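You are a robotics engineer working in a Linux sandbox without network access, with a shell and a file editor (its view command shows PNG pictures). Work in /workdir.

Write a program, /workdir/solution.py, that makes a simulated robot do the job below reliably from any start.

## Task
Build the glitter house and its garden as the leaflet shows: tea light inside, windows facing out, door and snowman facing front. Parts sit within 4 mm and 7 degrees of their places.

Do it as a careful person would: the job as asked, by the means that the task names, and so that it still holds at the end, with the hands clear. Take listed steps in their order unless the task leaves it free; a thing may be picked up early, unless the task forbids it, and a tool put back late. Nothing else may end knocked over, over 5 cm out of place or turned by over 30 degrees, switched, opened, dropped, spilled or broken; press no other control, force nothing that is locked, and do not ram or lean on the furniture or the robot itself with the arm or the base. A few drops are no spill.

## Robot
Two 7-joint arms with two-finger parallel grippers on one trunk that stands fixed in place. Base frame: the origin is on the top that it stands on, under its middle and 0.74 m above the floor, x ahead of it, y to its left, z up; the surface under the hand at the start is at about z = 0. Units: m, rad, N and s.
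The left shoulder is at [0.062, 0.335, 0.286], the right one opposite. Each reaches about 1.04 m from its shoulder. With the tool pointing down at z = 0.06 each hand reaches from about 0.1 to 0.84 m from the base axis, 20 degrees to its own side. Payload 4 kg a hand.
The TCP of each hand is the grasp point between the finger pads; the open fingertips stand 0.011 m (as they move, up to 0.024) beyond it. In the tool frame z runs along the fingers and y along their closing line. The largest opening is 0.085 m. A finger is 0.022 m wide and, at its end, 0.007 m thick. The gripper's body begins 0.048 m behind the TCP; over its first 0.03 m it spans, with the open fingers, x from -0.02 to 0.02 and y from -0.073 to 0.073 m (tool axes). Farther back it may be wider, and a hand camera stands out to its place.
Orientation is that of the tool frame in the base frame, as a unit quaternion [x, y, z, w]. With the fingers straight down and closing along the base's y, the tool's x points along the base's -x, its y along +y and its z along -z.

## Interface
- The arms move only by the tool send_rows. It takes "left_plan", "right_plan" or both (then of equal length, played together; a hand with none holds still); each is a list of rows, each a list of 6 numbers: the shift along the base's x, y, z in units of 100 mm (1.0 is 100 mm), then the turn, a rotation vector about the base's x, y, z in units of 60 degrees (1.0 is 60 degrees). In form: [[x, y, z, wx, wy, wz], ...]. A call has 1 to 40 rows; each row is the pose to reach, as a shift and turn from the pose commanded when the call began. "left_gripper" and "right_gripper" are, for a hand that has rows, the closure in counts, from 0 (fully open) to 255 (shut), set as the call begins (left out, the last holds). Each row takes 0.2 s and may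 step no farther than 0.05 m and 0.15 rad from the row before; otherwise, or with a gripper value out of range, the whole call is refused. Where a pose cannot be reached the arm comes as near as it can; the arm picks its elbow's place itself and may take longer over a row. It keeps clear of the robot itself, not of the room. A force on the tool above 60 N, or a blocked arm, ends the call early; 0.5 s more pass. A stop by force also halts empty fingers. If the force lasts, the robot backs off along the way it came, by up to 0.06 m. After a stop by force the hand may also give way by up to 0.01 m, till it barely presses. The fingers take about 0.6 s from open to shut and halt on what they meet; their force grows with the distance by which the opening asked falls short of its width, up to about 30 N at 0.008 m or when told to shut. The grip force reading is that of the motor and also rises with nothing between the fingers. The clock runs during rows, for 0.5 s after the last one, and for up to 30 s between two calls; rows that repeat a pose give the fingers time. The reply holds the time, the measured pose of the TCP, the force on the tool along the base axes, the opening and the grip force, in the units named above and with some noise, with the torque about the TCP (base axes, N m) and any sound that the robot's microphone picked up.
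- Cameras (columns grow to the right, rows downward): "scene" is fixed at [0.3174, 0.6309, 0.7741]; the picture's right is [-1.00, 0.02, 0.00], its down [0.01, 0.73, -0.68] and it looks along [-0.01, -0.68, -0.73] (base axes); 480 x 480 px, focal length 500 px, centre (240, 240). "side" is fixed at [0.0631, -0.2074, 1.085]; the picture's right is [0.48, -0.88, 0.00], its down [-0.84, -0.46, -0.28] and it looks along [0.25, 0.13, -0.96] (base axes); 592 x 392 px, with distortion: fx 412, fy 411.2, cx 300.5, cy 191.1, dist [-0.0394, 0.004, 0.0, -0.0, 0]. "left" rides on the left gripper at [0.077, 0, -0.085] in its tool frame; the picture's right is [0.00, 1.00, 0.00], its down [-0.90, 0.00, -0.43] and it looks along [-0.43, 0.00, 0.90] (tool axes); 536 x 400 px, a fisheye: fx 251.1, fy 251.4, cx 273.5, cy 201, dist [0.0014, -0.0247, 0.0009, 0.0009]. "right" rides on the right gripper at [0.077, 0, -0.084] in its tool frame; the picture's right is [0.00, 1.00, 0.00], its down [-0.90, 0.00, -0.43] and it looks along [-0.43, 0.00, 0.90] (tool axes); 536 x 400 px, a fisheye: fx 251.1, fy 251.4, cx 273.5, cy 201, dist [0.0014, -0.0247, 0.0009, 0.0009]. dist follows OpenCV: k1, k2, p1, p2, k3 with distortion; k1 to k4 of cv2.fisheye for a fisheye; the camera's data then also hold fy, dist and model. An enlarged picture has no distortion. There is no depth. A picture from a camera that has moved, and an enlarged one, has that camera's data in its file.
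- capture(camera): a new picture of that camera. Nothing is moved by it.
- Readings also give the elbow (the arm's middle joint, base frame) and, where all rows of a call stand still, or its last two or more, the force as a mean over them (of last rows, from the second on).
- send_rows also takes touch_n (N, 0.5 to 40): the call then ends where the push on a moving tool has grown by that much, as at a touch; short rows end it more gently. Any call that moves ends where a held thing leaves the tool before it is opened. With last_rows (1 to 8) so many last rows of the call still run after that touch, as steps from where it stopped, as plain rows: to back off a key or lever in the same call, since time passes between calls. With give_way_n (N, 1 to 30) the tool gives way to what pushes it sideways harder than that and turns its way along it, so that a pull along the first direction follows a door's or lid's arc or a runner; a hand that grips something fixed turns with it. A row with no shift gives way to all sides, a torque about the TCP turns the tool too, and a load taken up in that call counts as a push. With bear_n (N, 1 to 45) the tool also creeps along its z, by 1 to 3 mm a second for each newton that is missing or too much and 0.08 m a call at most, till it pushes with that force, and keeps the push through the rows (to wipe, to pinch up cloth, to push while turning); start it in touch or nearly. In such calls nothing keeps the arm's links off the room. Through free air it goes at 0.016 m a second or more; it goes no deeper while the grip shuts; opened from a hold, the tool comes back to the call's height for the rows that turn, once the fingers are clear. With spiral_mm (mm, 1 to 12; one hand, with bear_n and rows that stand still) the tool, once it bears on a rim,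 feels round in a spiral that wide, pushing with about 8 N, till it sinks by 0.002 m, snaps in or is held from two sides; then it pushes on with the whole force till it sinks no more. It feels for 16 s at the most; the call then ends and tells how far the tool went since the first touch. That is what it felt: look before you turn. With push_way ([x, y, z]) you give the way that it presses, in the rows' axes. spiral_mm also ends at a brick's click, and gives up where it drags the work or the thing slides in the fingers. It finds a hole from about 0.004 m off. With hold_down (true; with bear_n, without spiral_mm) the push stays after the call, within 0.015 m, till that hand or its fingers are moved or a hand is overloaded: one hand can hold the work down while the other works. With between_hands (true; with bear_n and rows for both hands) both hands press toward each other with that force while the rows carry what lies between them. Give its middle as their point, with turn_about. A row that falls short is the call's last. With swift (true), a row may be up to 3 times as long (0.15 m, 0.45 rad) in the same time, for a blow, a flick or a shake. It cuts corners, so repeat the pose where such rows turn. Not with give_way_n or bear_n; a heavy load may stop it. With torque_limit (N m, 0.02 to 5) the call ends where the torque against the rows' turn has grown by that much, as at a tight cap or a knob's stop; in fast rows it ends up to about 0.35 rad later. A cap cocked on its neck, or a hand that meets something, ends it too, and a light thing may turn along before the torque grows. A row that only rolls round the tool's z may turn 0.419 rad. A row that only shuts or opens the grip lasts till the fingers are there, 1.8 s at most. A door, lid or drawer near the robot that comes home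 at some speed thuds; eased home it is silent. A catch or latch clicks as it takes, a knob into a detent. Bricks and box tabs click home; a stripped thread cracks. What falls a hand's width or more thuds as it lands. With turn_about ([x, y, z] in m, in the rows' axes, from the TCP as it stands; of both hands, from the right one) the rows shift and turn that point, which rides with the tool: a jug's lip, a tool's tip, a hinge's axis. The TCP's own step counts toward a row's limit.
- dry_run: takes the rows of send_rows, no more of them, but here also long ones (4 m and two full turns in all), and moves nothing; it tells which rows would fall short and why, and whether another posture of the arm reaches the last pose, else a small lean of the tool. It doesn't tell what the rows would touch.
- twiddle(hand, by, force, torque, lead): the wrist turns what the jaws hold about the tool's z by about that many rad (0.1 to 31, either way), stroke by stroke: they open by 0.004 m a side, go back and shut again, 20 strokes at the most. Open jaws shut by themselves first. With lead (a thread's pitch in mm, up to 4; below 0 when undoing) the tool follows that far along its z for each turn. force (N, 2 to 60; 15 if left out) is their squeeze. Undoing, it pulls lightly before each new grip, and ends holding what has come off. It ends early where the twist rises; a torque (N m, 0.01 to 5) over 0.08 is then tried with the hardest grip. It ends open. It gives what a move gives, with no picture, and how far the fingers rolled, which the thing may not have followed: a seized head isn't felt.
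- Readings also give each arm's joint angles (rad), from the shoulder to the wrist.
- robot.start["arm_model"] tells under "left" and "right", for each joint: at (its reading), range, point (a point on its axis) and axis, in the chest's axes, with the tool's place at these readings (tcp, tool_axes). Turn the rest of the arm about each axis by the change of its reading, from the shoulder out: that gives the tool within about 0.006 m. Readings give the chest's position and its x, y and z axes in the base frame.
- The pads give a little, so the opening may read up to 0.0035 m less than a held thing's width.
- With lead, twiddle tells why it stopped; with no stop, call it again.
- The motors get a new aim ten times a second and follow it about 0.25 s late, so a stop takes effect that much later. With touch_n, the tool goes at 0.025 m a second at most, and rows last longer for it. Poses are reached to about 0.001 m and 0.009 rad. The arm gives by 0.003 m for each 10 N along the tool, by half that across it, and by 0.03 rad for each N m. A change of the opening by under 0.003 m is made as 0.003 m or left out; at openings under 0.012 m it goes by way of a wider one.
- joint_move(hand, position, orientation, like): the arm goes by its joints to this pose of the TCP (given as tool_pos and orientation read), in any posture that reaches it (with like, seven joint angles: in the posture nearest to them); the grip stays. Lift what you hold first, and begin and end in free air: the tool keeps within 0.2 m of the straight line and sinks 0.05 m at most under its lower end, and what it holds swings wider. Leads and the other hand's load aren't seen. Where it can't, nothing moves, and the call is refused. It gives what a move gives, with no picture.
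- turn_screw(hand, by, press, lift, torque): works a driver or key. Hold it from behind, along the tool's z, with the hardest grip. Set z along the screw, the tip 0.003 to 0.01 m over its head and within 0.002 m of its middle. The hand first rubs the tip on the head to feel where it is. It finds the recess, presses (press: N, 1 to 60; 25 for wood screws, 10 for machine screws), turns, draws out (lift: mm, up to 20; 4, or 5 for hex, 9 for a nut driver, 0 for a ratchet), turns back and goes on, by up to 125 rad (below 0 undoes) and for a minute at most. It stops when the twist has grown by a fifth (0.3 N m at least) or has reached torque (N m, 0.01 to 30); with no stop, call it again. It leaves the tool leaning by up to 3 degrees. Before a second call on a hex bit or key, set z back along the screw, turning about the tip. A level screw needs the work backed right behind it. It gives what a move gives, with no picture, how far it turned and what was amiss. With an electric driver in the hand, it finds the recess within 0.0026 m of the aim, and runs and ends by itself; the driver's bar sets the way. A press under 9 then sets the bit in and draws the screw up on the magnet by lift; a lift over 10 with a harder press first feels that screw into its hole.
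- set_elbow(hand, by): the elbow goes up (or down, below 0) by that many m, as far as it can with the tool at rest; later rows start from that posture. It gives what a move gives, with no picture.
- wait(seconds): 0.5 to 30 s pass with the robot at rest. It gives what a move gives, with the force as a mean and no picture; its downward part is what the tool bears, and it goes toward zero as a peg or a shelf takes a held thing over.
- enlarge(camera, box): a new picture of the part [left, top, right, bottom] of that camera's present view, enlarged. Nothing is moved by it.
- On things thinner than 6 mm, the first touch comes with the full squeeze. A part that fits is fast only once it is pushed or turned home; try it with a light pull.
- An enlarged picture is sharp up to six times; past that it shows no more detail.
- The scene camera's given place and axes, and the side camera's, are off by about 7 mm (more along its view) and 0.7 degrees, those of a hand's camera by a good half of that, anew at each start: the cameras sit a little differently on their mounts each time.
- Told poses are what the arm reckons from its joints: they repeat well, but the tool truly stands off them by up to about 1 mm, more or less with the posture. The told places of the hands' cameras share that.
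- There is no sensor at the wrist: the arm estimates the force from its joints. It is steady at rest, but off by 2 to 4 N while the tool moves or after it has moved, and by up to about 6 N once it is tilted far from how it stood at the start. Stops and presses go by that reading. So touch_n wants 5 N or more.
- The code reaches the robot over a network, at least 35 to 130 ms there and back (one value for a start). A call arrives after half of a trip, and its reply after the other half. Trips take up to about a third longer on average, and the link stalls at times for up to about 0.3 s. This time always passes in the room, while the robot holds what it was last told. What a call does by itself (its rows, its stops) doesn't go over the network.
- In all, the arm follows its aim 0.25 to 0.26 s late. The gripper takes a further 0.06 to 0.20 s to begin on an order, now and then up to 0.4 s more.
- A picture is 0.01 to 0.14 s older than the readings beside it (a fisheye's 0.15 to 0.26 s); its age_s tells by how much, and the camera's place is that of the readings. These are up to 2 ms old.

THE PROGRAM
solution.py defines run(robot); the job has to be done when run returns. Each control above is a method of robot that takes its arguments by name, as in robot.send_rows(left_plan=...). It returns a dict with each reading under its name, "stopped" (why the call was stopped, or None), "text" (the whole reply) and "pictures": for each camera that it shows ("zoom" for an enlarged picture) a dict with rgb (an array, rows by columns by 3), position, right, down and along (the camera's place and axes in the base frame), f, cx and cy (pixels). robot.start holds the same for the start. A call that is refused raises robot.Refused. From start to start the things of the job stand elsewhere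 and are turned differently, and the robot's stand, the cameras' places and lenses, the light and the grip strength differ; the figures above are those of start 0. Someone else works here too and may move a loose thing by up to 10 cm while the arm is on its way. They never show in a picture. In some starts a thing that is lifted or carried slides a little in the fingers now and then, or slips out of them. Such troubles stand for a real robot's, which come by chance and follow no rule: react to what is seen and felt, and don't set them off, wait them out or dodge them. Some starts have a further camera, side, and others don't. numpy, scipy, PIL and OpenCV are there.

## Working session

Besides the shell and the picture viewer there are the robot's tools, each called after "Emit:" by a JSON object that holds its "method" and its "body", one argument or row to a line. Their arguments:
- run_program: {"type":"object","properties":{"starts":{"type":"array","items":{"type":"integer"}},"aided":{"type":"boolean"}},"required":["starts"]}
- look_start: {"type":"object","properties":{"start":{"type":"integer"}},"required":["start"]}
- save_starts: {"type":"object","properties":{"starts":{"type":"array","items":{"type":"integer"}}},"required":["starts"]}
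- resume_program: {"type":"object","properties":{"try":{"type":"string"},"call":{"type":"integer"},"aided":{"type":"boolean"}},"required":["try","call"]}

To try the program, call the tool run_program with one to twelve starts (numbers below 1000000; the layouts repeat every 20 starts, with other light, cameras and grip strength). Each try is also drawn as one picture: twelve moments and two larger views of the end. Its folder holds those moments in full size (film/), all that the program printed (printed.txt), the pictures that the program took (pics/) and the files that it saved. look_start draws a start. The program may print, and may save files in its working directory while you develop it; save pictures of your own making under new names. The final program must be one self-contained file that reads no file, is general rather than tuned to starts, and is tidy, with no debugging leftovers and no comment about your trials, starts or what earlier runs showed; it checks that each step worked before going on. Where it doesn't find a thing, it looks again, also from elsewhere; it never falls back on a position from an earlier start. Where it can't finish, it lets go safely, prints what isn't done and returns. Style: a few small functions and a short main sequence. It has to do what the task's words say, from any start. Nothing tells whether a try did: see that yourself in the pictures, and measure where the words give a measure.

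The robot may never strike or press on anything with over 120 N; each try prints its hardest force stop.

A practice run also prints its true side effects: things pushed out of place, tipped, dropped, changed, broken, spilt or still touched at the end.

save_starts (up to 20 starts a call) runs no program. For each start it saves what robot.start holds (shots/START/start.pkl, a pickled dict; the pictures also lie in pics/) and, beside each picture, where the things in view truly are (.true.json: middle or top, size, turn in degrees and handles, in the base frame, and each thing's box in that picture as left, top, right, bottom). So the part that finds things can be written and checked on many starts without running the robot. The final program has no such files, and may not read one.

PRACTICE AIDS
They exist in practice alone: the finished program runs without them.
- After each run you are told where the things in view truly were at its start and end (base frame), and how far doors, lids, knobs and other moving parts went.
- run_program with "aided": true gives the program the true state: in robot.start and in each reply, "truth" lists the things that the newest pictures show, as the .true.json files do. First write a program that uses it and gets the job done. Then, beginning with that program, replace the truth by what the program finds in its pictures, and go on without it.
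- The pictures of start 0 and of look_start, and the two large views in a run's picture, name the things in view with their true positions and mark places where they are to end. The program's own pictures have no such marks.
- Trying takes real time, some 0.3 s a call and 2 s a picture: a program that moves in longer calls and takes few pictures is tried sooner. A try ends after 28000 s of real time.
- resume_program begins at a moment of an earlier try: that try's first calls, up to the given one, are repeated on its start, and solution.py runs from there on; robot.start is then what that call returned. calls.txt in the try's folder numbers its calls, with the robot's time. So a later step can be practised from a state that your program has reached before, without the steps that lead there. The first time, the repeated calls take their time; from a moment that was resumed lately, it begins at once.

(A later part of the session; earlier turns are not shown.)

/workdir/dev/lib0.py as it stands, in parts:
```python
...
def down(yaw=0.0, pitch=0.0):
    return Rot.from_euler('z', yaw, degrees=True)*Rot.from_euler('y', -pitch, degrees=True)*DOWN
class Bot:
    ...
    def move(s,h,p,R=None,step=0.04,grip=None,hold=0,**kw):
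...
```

View /workdir/pics/t.png

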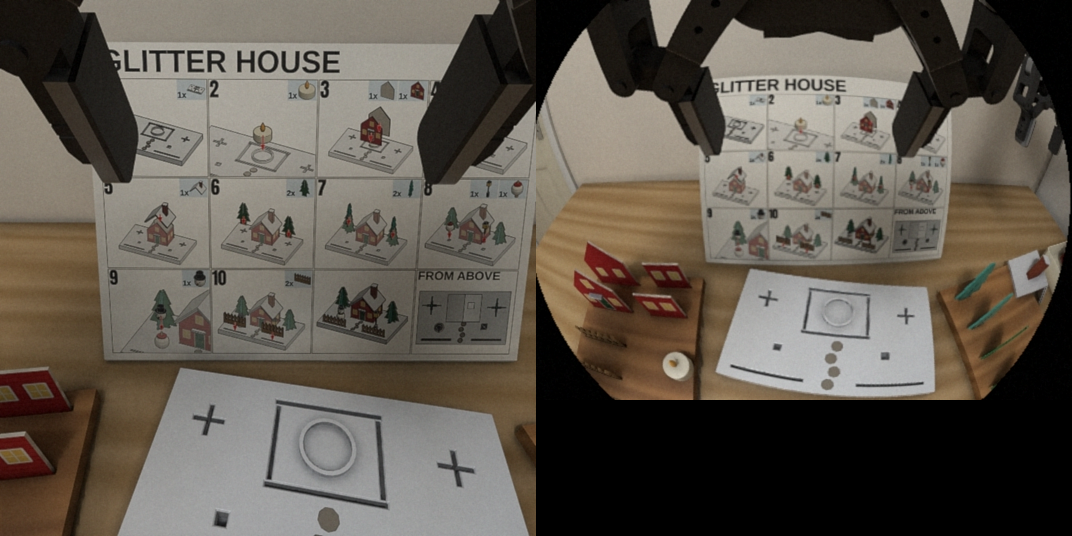

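```bash
cd /workdir; cat >> dev/lib0.py <<'EOF'
def project(pic,P):
    P=np.atleast_2d(P)-pic['position']; X=np.stack([P@pic['right'],P@pic['down'],P@pic['along']],1)
    if pic.get('model')=='fisheye':
        r=np.hypot(X[:,0],X[:,1])+1e-12; th=np.arctan2(r,X[:,2]); k=pic['dist']
        d=th*(1+k[0]*th**2+k[1]*th**4+k[2]*th**6+k[3]*th**8)
        return np.stack([pic['cx']+pic['f']*d*X[:,0]/r,pic['cy']+pic['fy']*d*X[:,1]/r],1)
    return np.stack([pic['cx']+pic['f']*X[:,0]/X[:,2],pic['cy']+pic['f']*X[:,1]/X[:,2]],1)
def zoom_at(robot,h,pic,P,half):
    u,v=project(pic,P)[0]
    u=np.clip(u,half,536-half); v=np.clip(v,half,400-half)
    return robot.enlarge(camera=h,box=[int(u-half),int(v-half),int(u+half),int(v+half)])
def cam_pose(c,yaw,pitch):
    R=down(yaw,pitch); return np.array(c)-R.apply([0.077,0,-0.085]),R
EOF
cat dev/lib0.py > solution.py; cat >> solution.py <<'EOF'
def run(robot):
    b=Bot(robot)
    C=np.array([0.2535,-0.0009,0.3436]); rt=np.array([-0.0022,1,-0.0043]); dn=np.array([0.6348,0.0047,0.7727]); al=np.array([0.7727,-0.0011,-0.6348])
    p,R=cam_pose(C,0,42); b.move('left',p,R,hold=2)
    pic=robot.capture(camera='left')['pictures']['left']
    for y in (128,222,310):
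        for x in (155,262,366,470):
            u,v=536-x,536-y
            d=al+rt*(u-276.5)/393.6+dn*(v-281.1)/393.6
            zoom_at(robot,'left',pic,C+d,36)
EOF
```

```text
(no output)
```

Emit:
{"method": "run_program", "body": {
  "starts": [0],
  "aided": true
}}

```text
start 0: the program ran to its end; ended at 3 s after 14 calls; force stops 0; side effects: none; picture: runs/003_start0/film.png
truly, at the start (base frame, m): snowy base middle [0.369, -0.046, 0.013], turned -99.0 degrees; battery tea light middle [0.305, 0.155, 0.037], turned 0.0 degrees; door wall middle [0.365, 0.303, 0.066], turned -84.0 degrees; back wall middle [0.421, 0.309, 0.066], turned -84.0 degrees; side wall middle [0.381, 0.192, 0.042], turned -84.0 degrees; side wall middle [0.433, 0.198, 0.042], turned -84.0 degrees; house roof middle [0.394, -0.459, 0.049], turned 74.0 degrees; green tree half middle [0.234, -0.289, 0.057], turned -82.0 degrees; teal tree half middle [0.345, -0.274, 0.057], turned -82.0 degrees; green tree half middle [0.29, -0.282, 0.057], turned -82.0 degrees; teal tree half middle [0.401, -0.267, 0.057], turned -82.0 degrees; picket fence middle [0.255, 0.291, 0.029], turned -84.0 degrees; picket fence middle [0.31, 0.297, 0.029], turned -84.0 degrees; snowman body middle [0.125, -0.416, 0.025], turned 94.0 degrees; snowman head middle [0.143, -0.38, 0.012], turned 93.0 degrees; street lamp middle [0.265, -0.442, 0.053], turned -82.0 degrees
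truly, at the end (base frame, m): snowy base middle [0.369, -0.046, 0.013], turned -99.0 degrees; battery tea light middle [0.305, 0.155, 0.037], turned 0.0 degrees; door wall middle [0.365, 0.303, 0.066], turned -84.0 degrees; back wall middle [0.421, 0.309, 0.066], turned -84.0 degrees; side wall middle [0.381, 0.192, 0.042], turned -84.0 degrees; side wall middle [0.433, 0.198, 0.042], turned -84.0 degrees; house roof middle [0.394, -0.459, 0.049], turned 74.0 degrees; green tree half middle [0.234, -0.289, 0.057], turned -82.0 degrees; teal tree half middle [0.345, -0.274, 0.057], turned -82.0 degrees; green tree half middle [0.29, -0.282, 0.057], turned -82.0 degrees; teal tree half middle [0.401, -0.267, 0.057], turned -82.0 degrees; picket fence middle [0.255, 0.291, 0.029], turned -84.0 degrees; picket fence middle [0.31, 0.297, 0.029], turned -84.0 degrees; snowman body middle [0.125, -0.416, 0.025], turned 94.0 degrees; snowman head middle [0.143, -0.38, 0.012], turned 93.0 degrees; street lamp middle [0.265, -0.442, 0.053], turned -82.0 degrees
```

```bash
cd /workdir; cat > dev/sheet.py <<'EOF'
import sys,glob
from PIL import Image, ImageDraw
import os
# usage: sheet.py out cols cell files...
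out,cols,cell=sys.argv[1],int(sys.argv[2]),int(sys.argv[3]); fs=sys.argv[4:]
rows=(len(fs)+cols-1)//cols
ims=[Image.open(f).convert('RGB') for f in fs]
ch=max(int(cell*im.size[1]/im.size[0]) for im in ims)
W=Image.new('RGB',(cell*cols,ch*rows))
for i,(f,im) in enumerate(zip(fs,ims)):
    if 'film' not in f and 'scene' not in f and 'side' not in f and not os.environ.get('NOROT'): im=im.rotate(180)
    im=im.resize((cell,int(cell*im.size[1]/im.size[0])),Image.LANCZOS)
    ImageDraw.Draw(im).text((3,3),os.path.basename(f)[:-4],fill=(255,255,0))
    W.paste(im,(cell*(i%cols),ch*(i//cols)))
W.save(out)
EOF
python3 dev/sheet.py pics/t.png 4 480 runs/003_start0/pics/*zoom.png
```

```text
(no output)
```

View /workdir/pics/t.png

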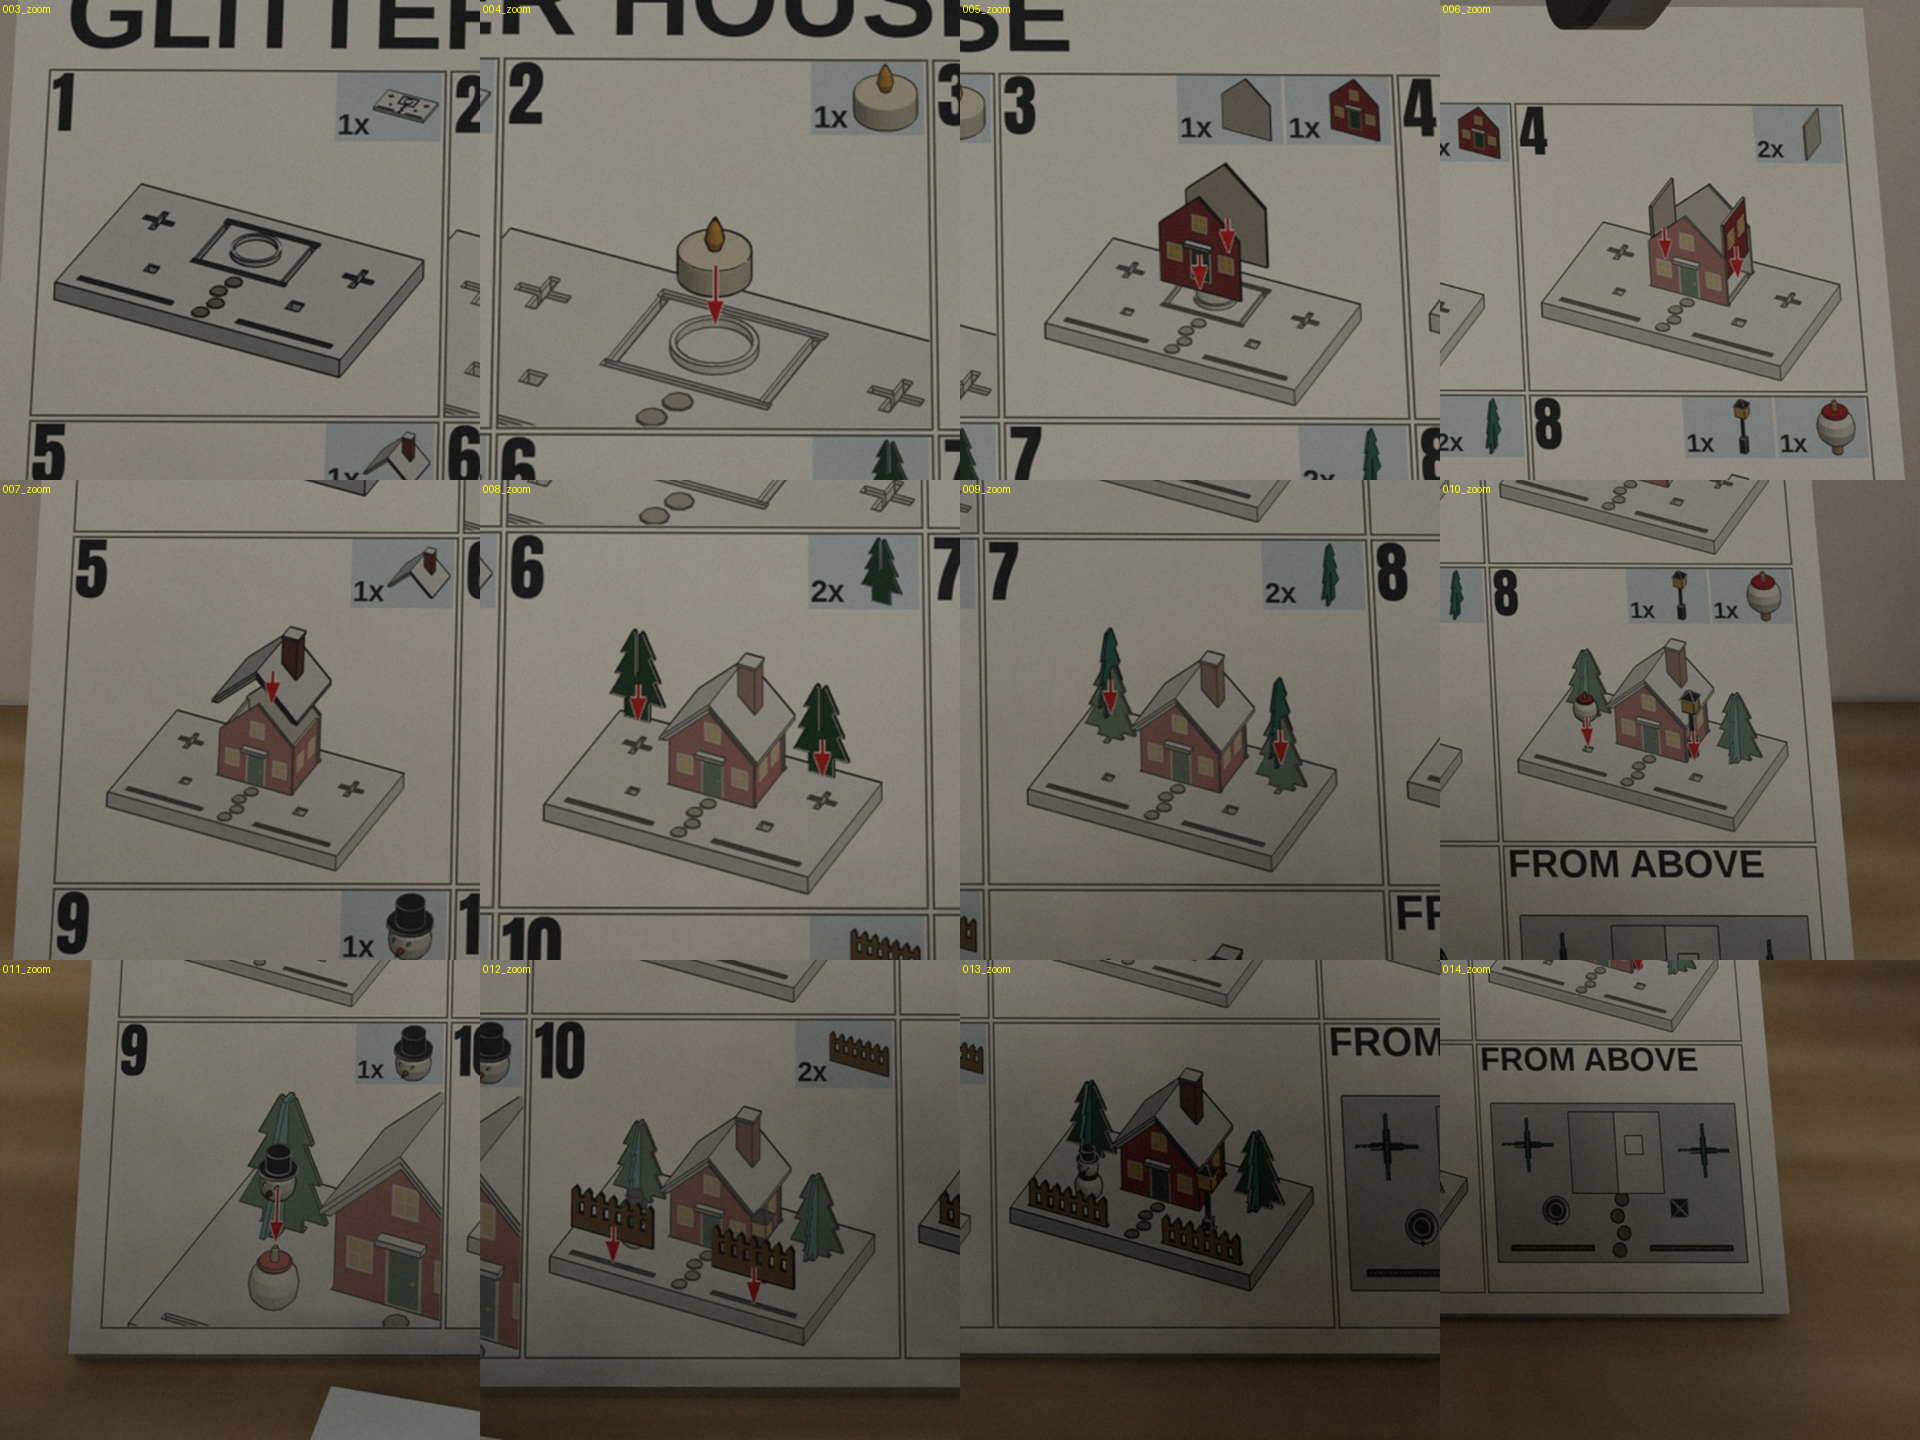

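```bash
cd /workdir; cat >> dev/lib0.py <<'EOF'
def view(b,h,P,dist,yaw,elev,halves,off=0):
    """camera at dist from P, looking along azimuth yaw, elev degrees below the level; P appears off degrees above the picture's middle"""
    e=np.radians(elev); y=np.radians(yaw)
    c=np.array(P)-dist*np.array([np.cos(e)*np.cos(y),np.cos(e)*np.sin(y),-np.sin(e)])
    p,R=cam_pose(c,yaw,90-elev-25.5+off)
    b.move(h,p,R,hold=2)
    pic=b.r.capture(camera=h)['pictures'][h]
    print(h,'tcp',np.round(p,3),'err',np.round(np.array(b.last[h+'_tool_pos'])-p,4))
    for half in halves: zoom_at(b.r,h,pic,P,half)
    return pic
EOF
cat dev/lib0.py > solution.py; cat >> solution.py <<'EOF'
def run(robot):
    b=Bot(robot)
    print(robot.start['truth'][:2])
    B=np.array([0.369,-0.046,0.026]); Rb=Rot.from_euler('z',-99,degrees=True)
    pic=view(b,'left',B,0.24,-9,90,[150])
    for q in ([0,0.03,0],[-0.1,0.03,0],[0.1,0.03,0],[-0.07,-0.05,0],[0.07,-0.05,0]):
        zoom_at(robot,'left',pic,B+Rb.apply(q),62)
    pic=view(b,'left',B,0.2,-9,50,[],off=10)
    for q in ([0,0.03,0],[-0.1,0.03,0],[-0.07,-0.04,0]):
        zoom_at(robot,'left',pic,B+Rb.apply(q),45)
    b.move('left',[0.3,0.25,0.28],down(0))
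    pic=view(b,'left',[0.34,0.25,0.03],0.3,6,90,[125])
    pic=view(b,'left',[0.34,0.25,0.05],0.24,6,40,[],off=10)
    for q in ([0.365,0.303,0.07],[0.381,0.192,0.05],[0.255,0.291,0.03],[0.305,0.155,0.037]):
        zoom_at(robot,'left',pic,q,70 if q[2]>0.04 else 60)
    b.move('left',[0.3,0.25,0.28],down(0))
    pic=view(b,'right',[0.31,-0.36,0.03],0.3,8,90,[135])
    pic=view(b,'right',[0.3,-0.3,0.05],0.24,30,40,[],off=10)
    for q in ([0.234,-0.289,0.057],[0.345,-0.274,0.057],[0.265,-0.442,0.053]):
        zoom_at(robot,'right',pic,q,70)
    pic=view(b,'right',[0.394,-0.459,0.049],0.22,-16,40,[85],off=10)
    pic=view(b,'right',[0.394,-0.459,0.049],0.24,-16,90,[85],off=0)
    b.move('right',[0.3,-0.3,0.25],down(0))
    pic=view(b,'right',[0.135,-0.40,0.02],0.2,180,70,[50],off=0)
EOF
```

```text
(no output)
```

Emit:
{"method": "run_program", "body": {
  "starts": [0],
  "aided": true
}}

```text
start 0: the program ran to its end; ended at 29 s after 42 calls; force stops 0; side effects: none; picture: runs/004_start0/film.png
truly, at the start (base frame, m): snowy base middle [0.369, -0.046, 0.013], turned -99.0 degrees; battery tea light middle [0.305, 0.155, 0.037], turned 0.0 degrees; door wall middle [0.365, 0.303, 0.066], turned -84.0 degrees; back wall middle [0.421, 0.309, 0.066], turned -84.0 degrees; side wall middle [0.381, 0.192, 0.042], turned -84.0 degrees; side wall middle [0.433, 0.198, 0.042], turned -84.0 degrees; house roof middle [0.394, -0.459, 0.049], turned 74.0 degrees; green tree half middle [0.234, -0.289, 0.057], turned -82.0 degrees; teal tree half middle [0.345, -0.274, 0.057], turned -82.0 degrees; green tree half middle [0.29, -0.282, 0.057], turned -82.0 degrees; teal tree half middle [0.401, -0.267, 0.057], turned -82.0 degrees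; picket fence middle [0.255, 0.291, 0.029], turned -84.0 degrees; picket fence middle [0.31, 0.297, 0.029], turned -84.0 degrees; snowman body middle [0.125, -0.416, 0.025], turned 94.0 degrees; snowman head middle [0.143, -0.38, 0.012], turned 93.0 degrees; street lamp middle [0.265, -0.442, 0.053], turned -82.0 degrees
truly, at the end (base frame, m): snowy base middle [0.369, -0.046, 0.013], turned -99.0 degrees; battery tea light middle [0.305, 0.155, 0.037], turned 0.0 degrees; door wall middle [0.365, 0.303, 0.066], turned -84.0 degrees; back wall middle [0.421, 0.309, 0.066], turned -84.0 degrees; side wall middle [0.381, 0.192, 0.042], turned -84.0 degrees; side wall middle [0.433, 0.198, 0.042], turned -84.0 degrees; house roof middle [0.394, -0.459, 0.049], turned 74.0 degrees; green tree half middle [0.234, -0.289, 0.057], turned -82.0 degrees; teal tree half middle [0.345, -0.274, 0.057], turned -82.0 degrees; green tree half middle [0.29, -0.282, 0.057], turned -82.0 degrees; teal tree half middle [0.401, -0.267, 0.057], turned -82.0 degrees; picket fence middle [0.255, 0.291, 0.029], turned -84.0 degrees; picket fence middle [0.31, 0.297, 0.029], turned -84.0 degrees; snowman body middle [0.125, -0.416, 0.025], turned 94.0 degrees; snowman head middle [0.143, -0.38, 0.012], turned 93.0 degrees; street lamp middle [0.265, -0.442, 0.053], turned -82.0 degrees
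[{'name': 'snowy base', 'centre': [0.369, -0.046, 0.013], 'size': [0.28, 0.17, 0.026], 'yaw': -99.0, 'tilt': 0, 'foot_top_z': [0.0, 0.026]}, {'name': 'battery tea light', 'centre': [0.305, 0.155, 0.037], 'size': [0.038, 0.038, 0.037], 'yaw': 0.0, 'tilt': 0, 'foot_top_z': [0.018, 0.055]}]
left tcp [ 0.402 -0.051  0.156] err [ 0.0003  0.     -0.0002]
left tcp [ 0.346 -0.042  0.134] err [ 0.0001 -0.      0.    ]
left tcp [0.373 0.253 0.22 ] err [-0.0003  0.0003 -0.0002]
left tcp [0.268 0.242 0.178] err [0.0215 0.0018 0.0087]
right tcp [ 0.343 -0.355  0.22 ] err [-0.0001 -0.0002 -0.0003]
right tcp [ 0.237 -0.336  0.178] err [ 0.0278 -0.0054  0.011 ]
right tcp [ 0.339 -0.443  0.164] err [ 0.0276 -0.0053  0.0114]
right tcp [ 0.426 -0.468  0.179] err [ 0.0277 -0.0055  0.0115]
right tcp [ 0.135 -0.4    0.116] err [0.0955 0.0357 0.0665]
```

```bash
cd /workdir; ls runs/004_start0/pics/*zoom.png | wc -l;  python3 dev/sheet.py pics/t.png 3 536 $(ls runs/004_start0/pics/*zoom.png | head -9)
```

```text
21
```

View /workdir/pics/t.png

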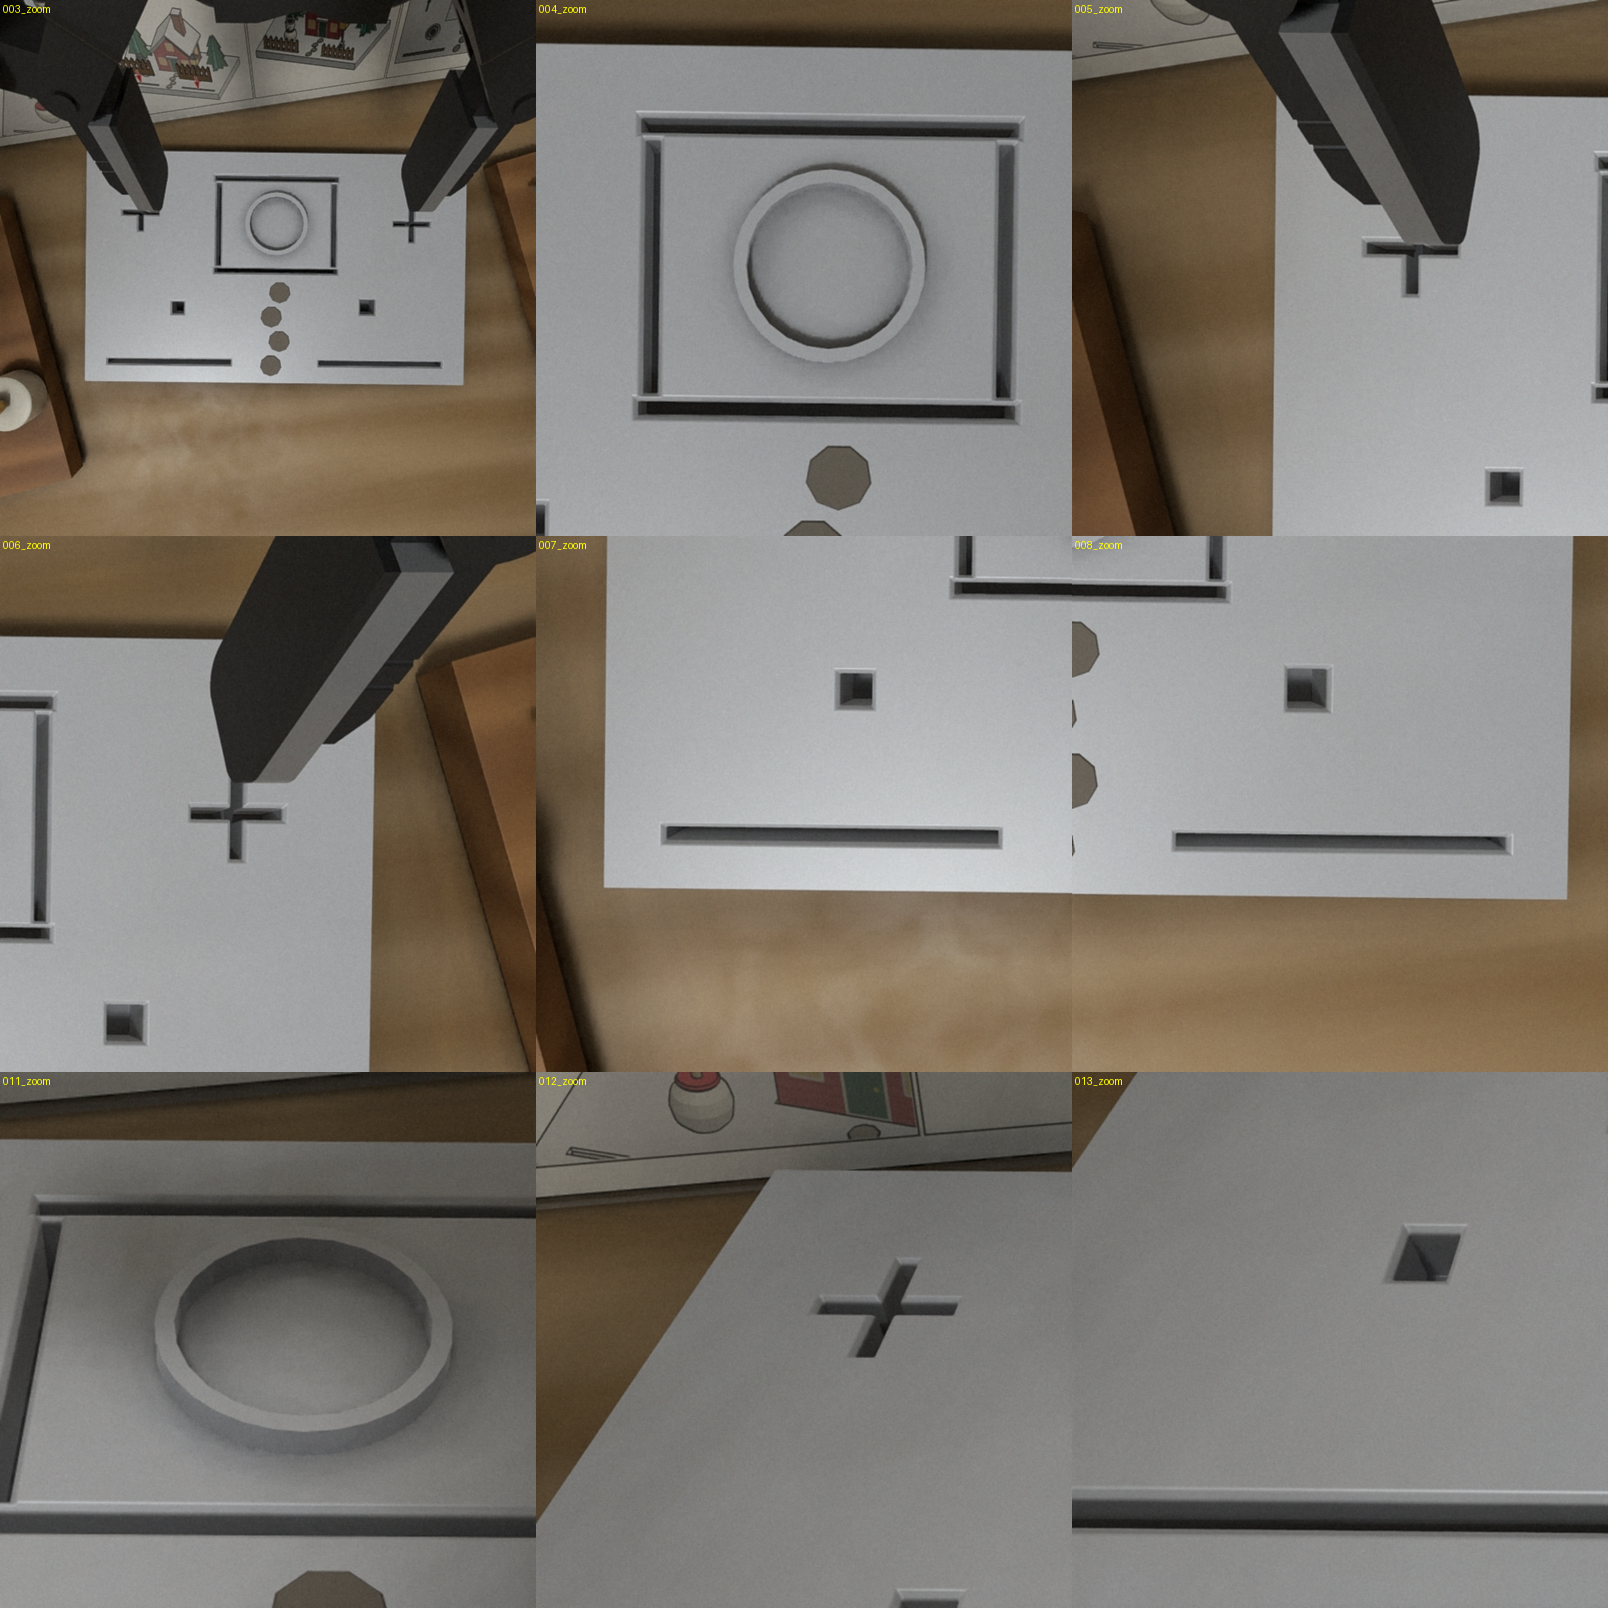

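```bash
cd /workdir; python3 dev/sheet.py pics/t.png 4 480 $(ls runs/004_start0/pics/*zoom.png | tail -12)
```

```text
(no output)
```

View /workdir/pics/t.png

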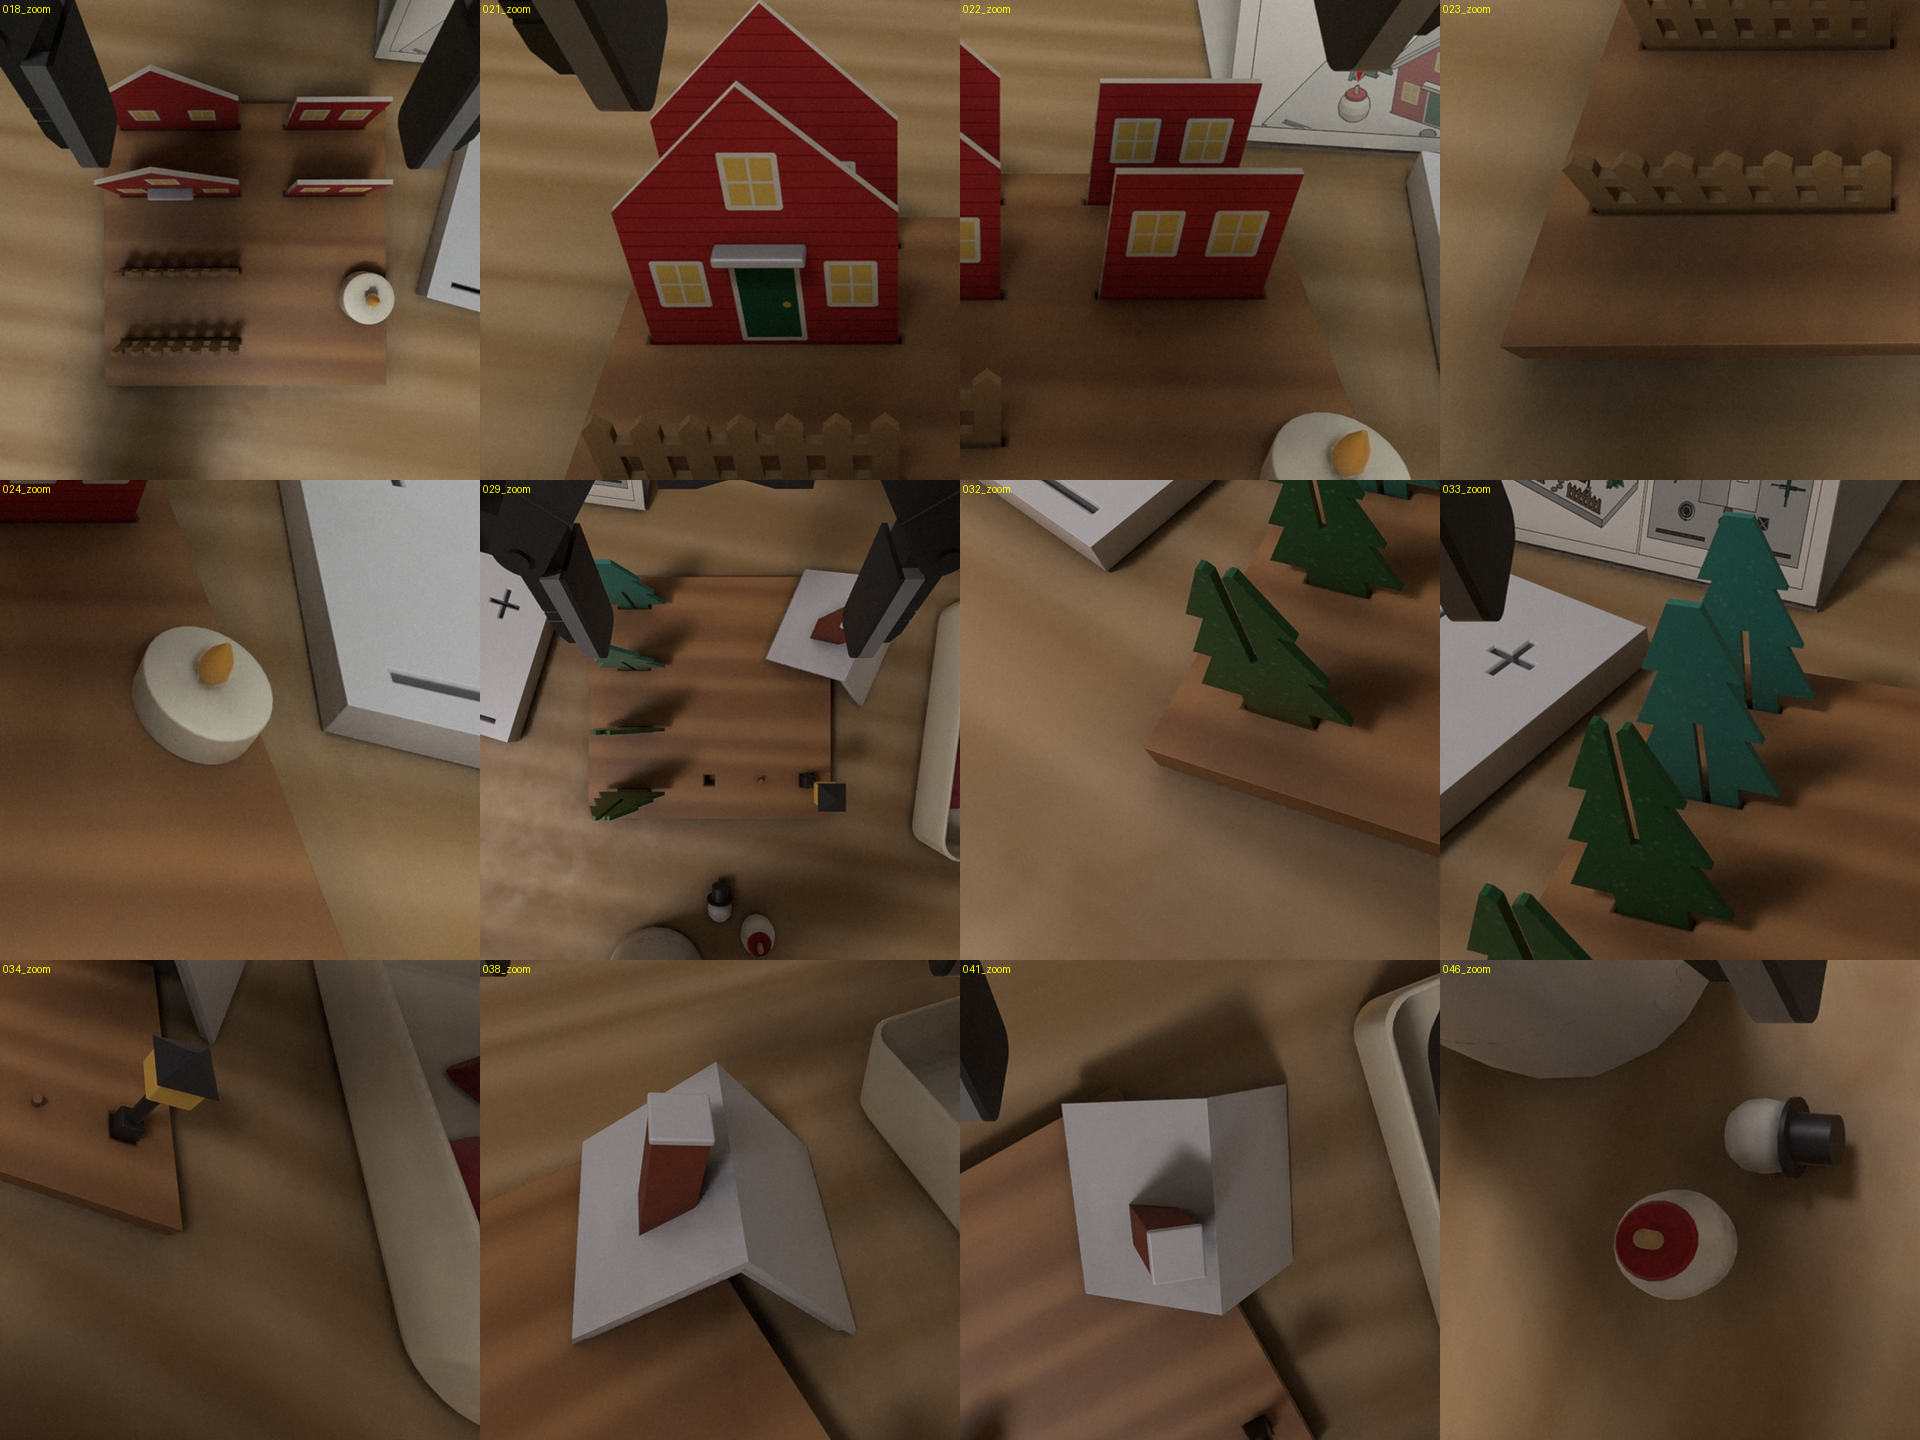

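```bash
cd /workdir; cat > dev/truth.py <<'EOF'
import json,glob,numpy as np
def truth(s):
    return max((json.load(open(f))['things'] for f in glob.glob(f'/workdir/shots/{s}/pics/*.true.json')),key=len)
EOF
python3 -c "
import sys; sys.path.insert(0,'dev')
from truth import *
import pickle
for s in range(20):
    T=truth(s)
    out=[]
    for ref,names in (('door wall',('back wall','side wall','picket fence')),('street lamp',('green tree half','teal tree half'))):
        r=[t for t in T if t['name']==ref][0]; a=np.radians(r['yaw']); R=np.array([[np.cos(a),np.sin(a)],[-np.sin(a),np.cos(a)]])
        for t in T:
            if t['name'] in names:
                q=R@(np.array(t['centre'][:2])-r['centre'][:2])*1000
                out.append(f\"{t['name'][0]}({q[0]:.0f},{q[1]:.0f}\"+(f\",{t['yaw']-r['yaw']:.0f}\" if abs(t['yaw']-r['yaw'])>1 else '')+(f\" T{t['tilt']}\" if t['tilt'] else '')+')')
    st=pickle.load(open(f'shots/{s}/start.pkl','rb'))
    print(s,' '.join(out), np.round(st['left_tool_pos'],2), np.round(st['right_tool_pos'],2), round(st['pictures']['left']['f']), round(st['pictures']['right']['f']))
for s in range(0,20,3):
    st=pickle.load(open(f'shots/{s}/start.pkl','rb'))
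    print(s,st['left_joint angles'],st['right_joint angles'],st['pictures']['side']['position'],st['arm_model']['left']['point'][:2], st['chest position'])
print({t['name']:t['size'] for t in truth(7)})
"
python3 dev/sheet.py pics/t.png 4 480 $(for s in 1 2 5 6 9 10 11 12 14 16 18 19; do echo shots/$s/pics/000_side.png; done)
```

```text
0 b(-0,56) s(112,4) s(112,57) p(0,-111) p(0,-55) g(-156,-9) t(-155,103) g(-155,47) t(-154,159) [0.46 0.06 0.26] [ 0.45 -0.3   0.28] 251 251
1 b(0,56) s(112,4) s(112,56) p(-0,-111) p(-0,-56) g(-156,-10) t(-155,102) g(-156,46) t(-155,158) [0.54 0.02 0.35] [ 0.45 -0.4   0.29] 251 251
2 b(0,57) s(113,4) s(112,55) p(-1,-111) p(-0,-56) g(-156,-9) t(-155,103) g(-156,47) t(-155,159) [0.45 0.1  0.27] [ 0.52 -0.34  0.28] 251 251
3 b(-1,56) s(112,4) s(111,56) p(-0,-111) p(-0,-56) g(-156,-10) t(-156,102) g(-156,46) t(-156,158) [0.43 0.16 0.27] [ 0.49 -0.24  0.27] 251 251
4 b(-0,56) s(112,4) s(112,56) p(1,-111) p(1,-56) g(-157,-10) t(-156,102) g(-157,46) t(-155,158) [0.43 0.16 0.29] [ 0.46 -0.29  0.3 ] 251 251
5 b(0,56) s(112,4) s(112,56) p(-0,-111) p(-0,-56) g(-156,-10) t(-156,102) g(-156,46) t(-156,158) [0.37 0.09 0.34] [ 0.46 -0.28  0.34] 251 251
6 b(1,56) s(112,3) s(113,55) p(-0,-111) p(-0,-56) g(-155,-11) t(-156,101) g(-156,45) t(-156,157) [0.43 0.16 0.3 ] [ 0.48 -0.26  0.33] 251 251
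7 b(-0,56) s(111,3) s(112,55) p(-1,-111) p(-1,-56) g(-156,-10) t(-156,102) g(-156,46) t(-156,158) [0.45 0.11 0.26] [ 0.47 -0.27  0.3 ] 251 251
8 b(0,56) s(112,4) s(113,56) p(-0,-110) p(-0,-55) g(-156,-9) t(-155,103) g(-156,47) t(-155,159) [0.43 0.15 0.27] [ 0.43 -0.15  0.31] 251 251
9 b(0,56) s(112,3) s(112,55) p(-1,-111) p(-0,-56) g(-156,-10) t(-156,102) g(-156,46) t(-156,158) [0.54 0.03 0.33] [ 0.44 -0.37  0.31] 251 251
10 b(-0,55) s(113,3) s(112,55) p(0,-111) p(0,-56) g(-156,-10) t(-156,102) g(-156,46) t(-156,158) [0.45 0.1  0.3 ] [ 0.46 -0.28  0.28] 251 251
11 b(-1,56) s(112,5) s(111,57) p(-0,-111) p(-0,-56) g(-155,-12) t(-156,100) g(-156,44) t(-157,156) [0.4  0.23 0.35] [ 0.44 -0.14  0.25] 251 251
12 b(0,56) s(112,4) s(112,56) p(-0,-111) p(-0,-56) g(-156,-10) t(-156,102) g(-156,46) t(-156,158) [0.37 0.08 0.32] [ 0.47 -0.27  0.26] 251 251
13 b(0,56) s(112,4) s(112,56) p(-0,-111) p(-0,-56) g(-156,-9) t(-156,102) g(-156,47) t(-155,158) [0.44 0.12 0.32] [ 0.48 -0.26  0.27] 251 251
14 b(0,56) s(112,4) s(112,56) p(-0,-111) p(-0,-56) g(-156,-10) t(-156,102) g(-156,46) t(-156,158) [ 0.54 -0.03  0.29] [ 0.53 -0.46  0.27] 251 251
15 b(-0,55) s(112,3) s(112,56) p(0,-111) p(0,-56) g(-156,-10) t(-156,102) g(-156,46) t(-156,158) [0.42 0.18 0.31] [ 0.44 -0.14  0.26] 251 251
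16 b(0,56) s(112,4) s(112,56) p(-0,-111) p(-0,-56) g(-156,-10) t(-156,102) g(-156,46) t(-156,158) [0.42 0.35 0.29] [ 0.45 -0.07  0.28] 251 251
17 b(0,57) s(111,5) s(112,56) p(-1,-110) p(-0,-56) g(-156,-10) t(-157,102) g(-156,46) t(-157,158) [0.4  0.23 0.35] [ 0.44 -0.12  0.25] 251 251
18 b(-0,56) s(112,3) s(112,55) p(-1,-111) p(0,-56) g(-156,-10) t(-156,102) g(-156,46) t(-156,158) [0.46 0.3  0.3 ] [ 0.45 -0.1   0.29] 251 251
19 b(0,56) s(112,4) s(112,56) p(-0,-111) p(-0,-56) g(-156,-9) t(-155,103) g(-156,47) t(-155,159) [0.45 0.08 0.35] [ 0.37 -0.28  0.35] 251 251
0 [0.354, 0.475, -0.389, 1.417, 0.183, 1.283, 2.382] [-0.805, 0.709, -1.545, 1.662, 0.712, 1.484, 2.335] [ 0.0631 -0.2074  1.085 ] [[0.06, 0.33, -0.1283], [0.0619, 0.335, 0.0]] [0.0, -0.0, 0.2859]
3 [-0.126, 0.353, -0.745, 1.641, 0.248, 1.246, 2.473] [-0.513, 0.586, -1.178, 1.541, 0.548, 1.381, 2.435] [ 0.0473 -0.1503  1.4214] [[0.06, 0.33, -0.1283], [0.0593, 0.3353, 0.0]] [0.0001, -0.0001, 0.2858]
6 [-0.04, 0.319, -0.644, 1.552, 0.195, 1.333, 2.515] [-0.597, 0.574, -1.311, 1.445, 0.552, 1.538, 2.452] [-0.1308 -0.0511  1.3629] [[0.06, 0.33, -0.1283], [0.0598, 0.3354, 0.0]] [0.0, 0.0001, 0.2858]
9 [0.424, 0.67, -0.311, 0.864, 0.192, 1.63, 2.48] [0.798, 0.34, 1.241, 1.653, -0.326, 1.384, -2.653] [-0.2275 -0.9684  1.5085] [[0.06, 0.33, -0.1283], [0.0622, 0.3349, 0.0]] [-0.0, -0.0001, 0.2857]
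12 [0.464, 0.23, -0.278, 1.555, 0.065, 1.365, 2.395] [-0.501, 0.464, -0.956, 1.628, 0.396, 1.257, 2.609] [-0.7773 -0.7494  1.2149] [[0.06, 0.33, -0.1283], [0.0624, 0.3348, 0.0]] [-0.0, -0.0, 0.2858]
15 [0.01, 0.236, -0.473, 1.597, 0.11, 1.335, 2.646] [0.002, 0.384, -0.639, 1.628, 0.243, 1.21, 2.45] [-0.0076  0.1303  1.0446] [[0.06, 0.33, -0.1283], [0.0601, 0.3354, 0.0]] [0.0, -0.0001, 0.2858]
18 [-0.74, 0.49, -1.26, 1.588, 0.471, 1.41, 2.578] [0.185, 0.417, -0.532, 1.442, 0.213, 1.34, 2.412] [-0.1832  0.1941  1.3701] [[0.06, 0.33, -0.1283], [0.0564, 0.334, 0.0]] [0.0, 0.0001, 0.2856]
{'snowy base': [0.28, 0.17, 0.026], 'battery tea light': [0.038, 0.038, 0.037], 'door wall': [0.09, 0.011, 0.119], 'back wall': [0.09, 0.003, 0.119], 'side wall': [0.06, 0.003, 0.072], 'house roof': [0.104, 0.088, 0.081], 'green tree half': [0.058, 0.003, 0.102], 'teal tree half': [0.058, 0.003, 0.102], 'picket fence': [0.09, 0.003, 0.046], 'snowman body': [0.03, 0.03, 0.049], 'snowman head': [0.024, 0.024, 0.03], 'street lamp': [0.02, 0.02, 0.093]}
```

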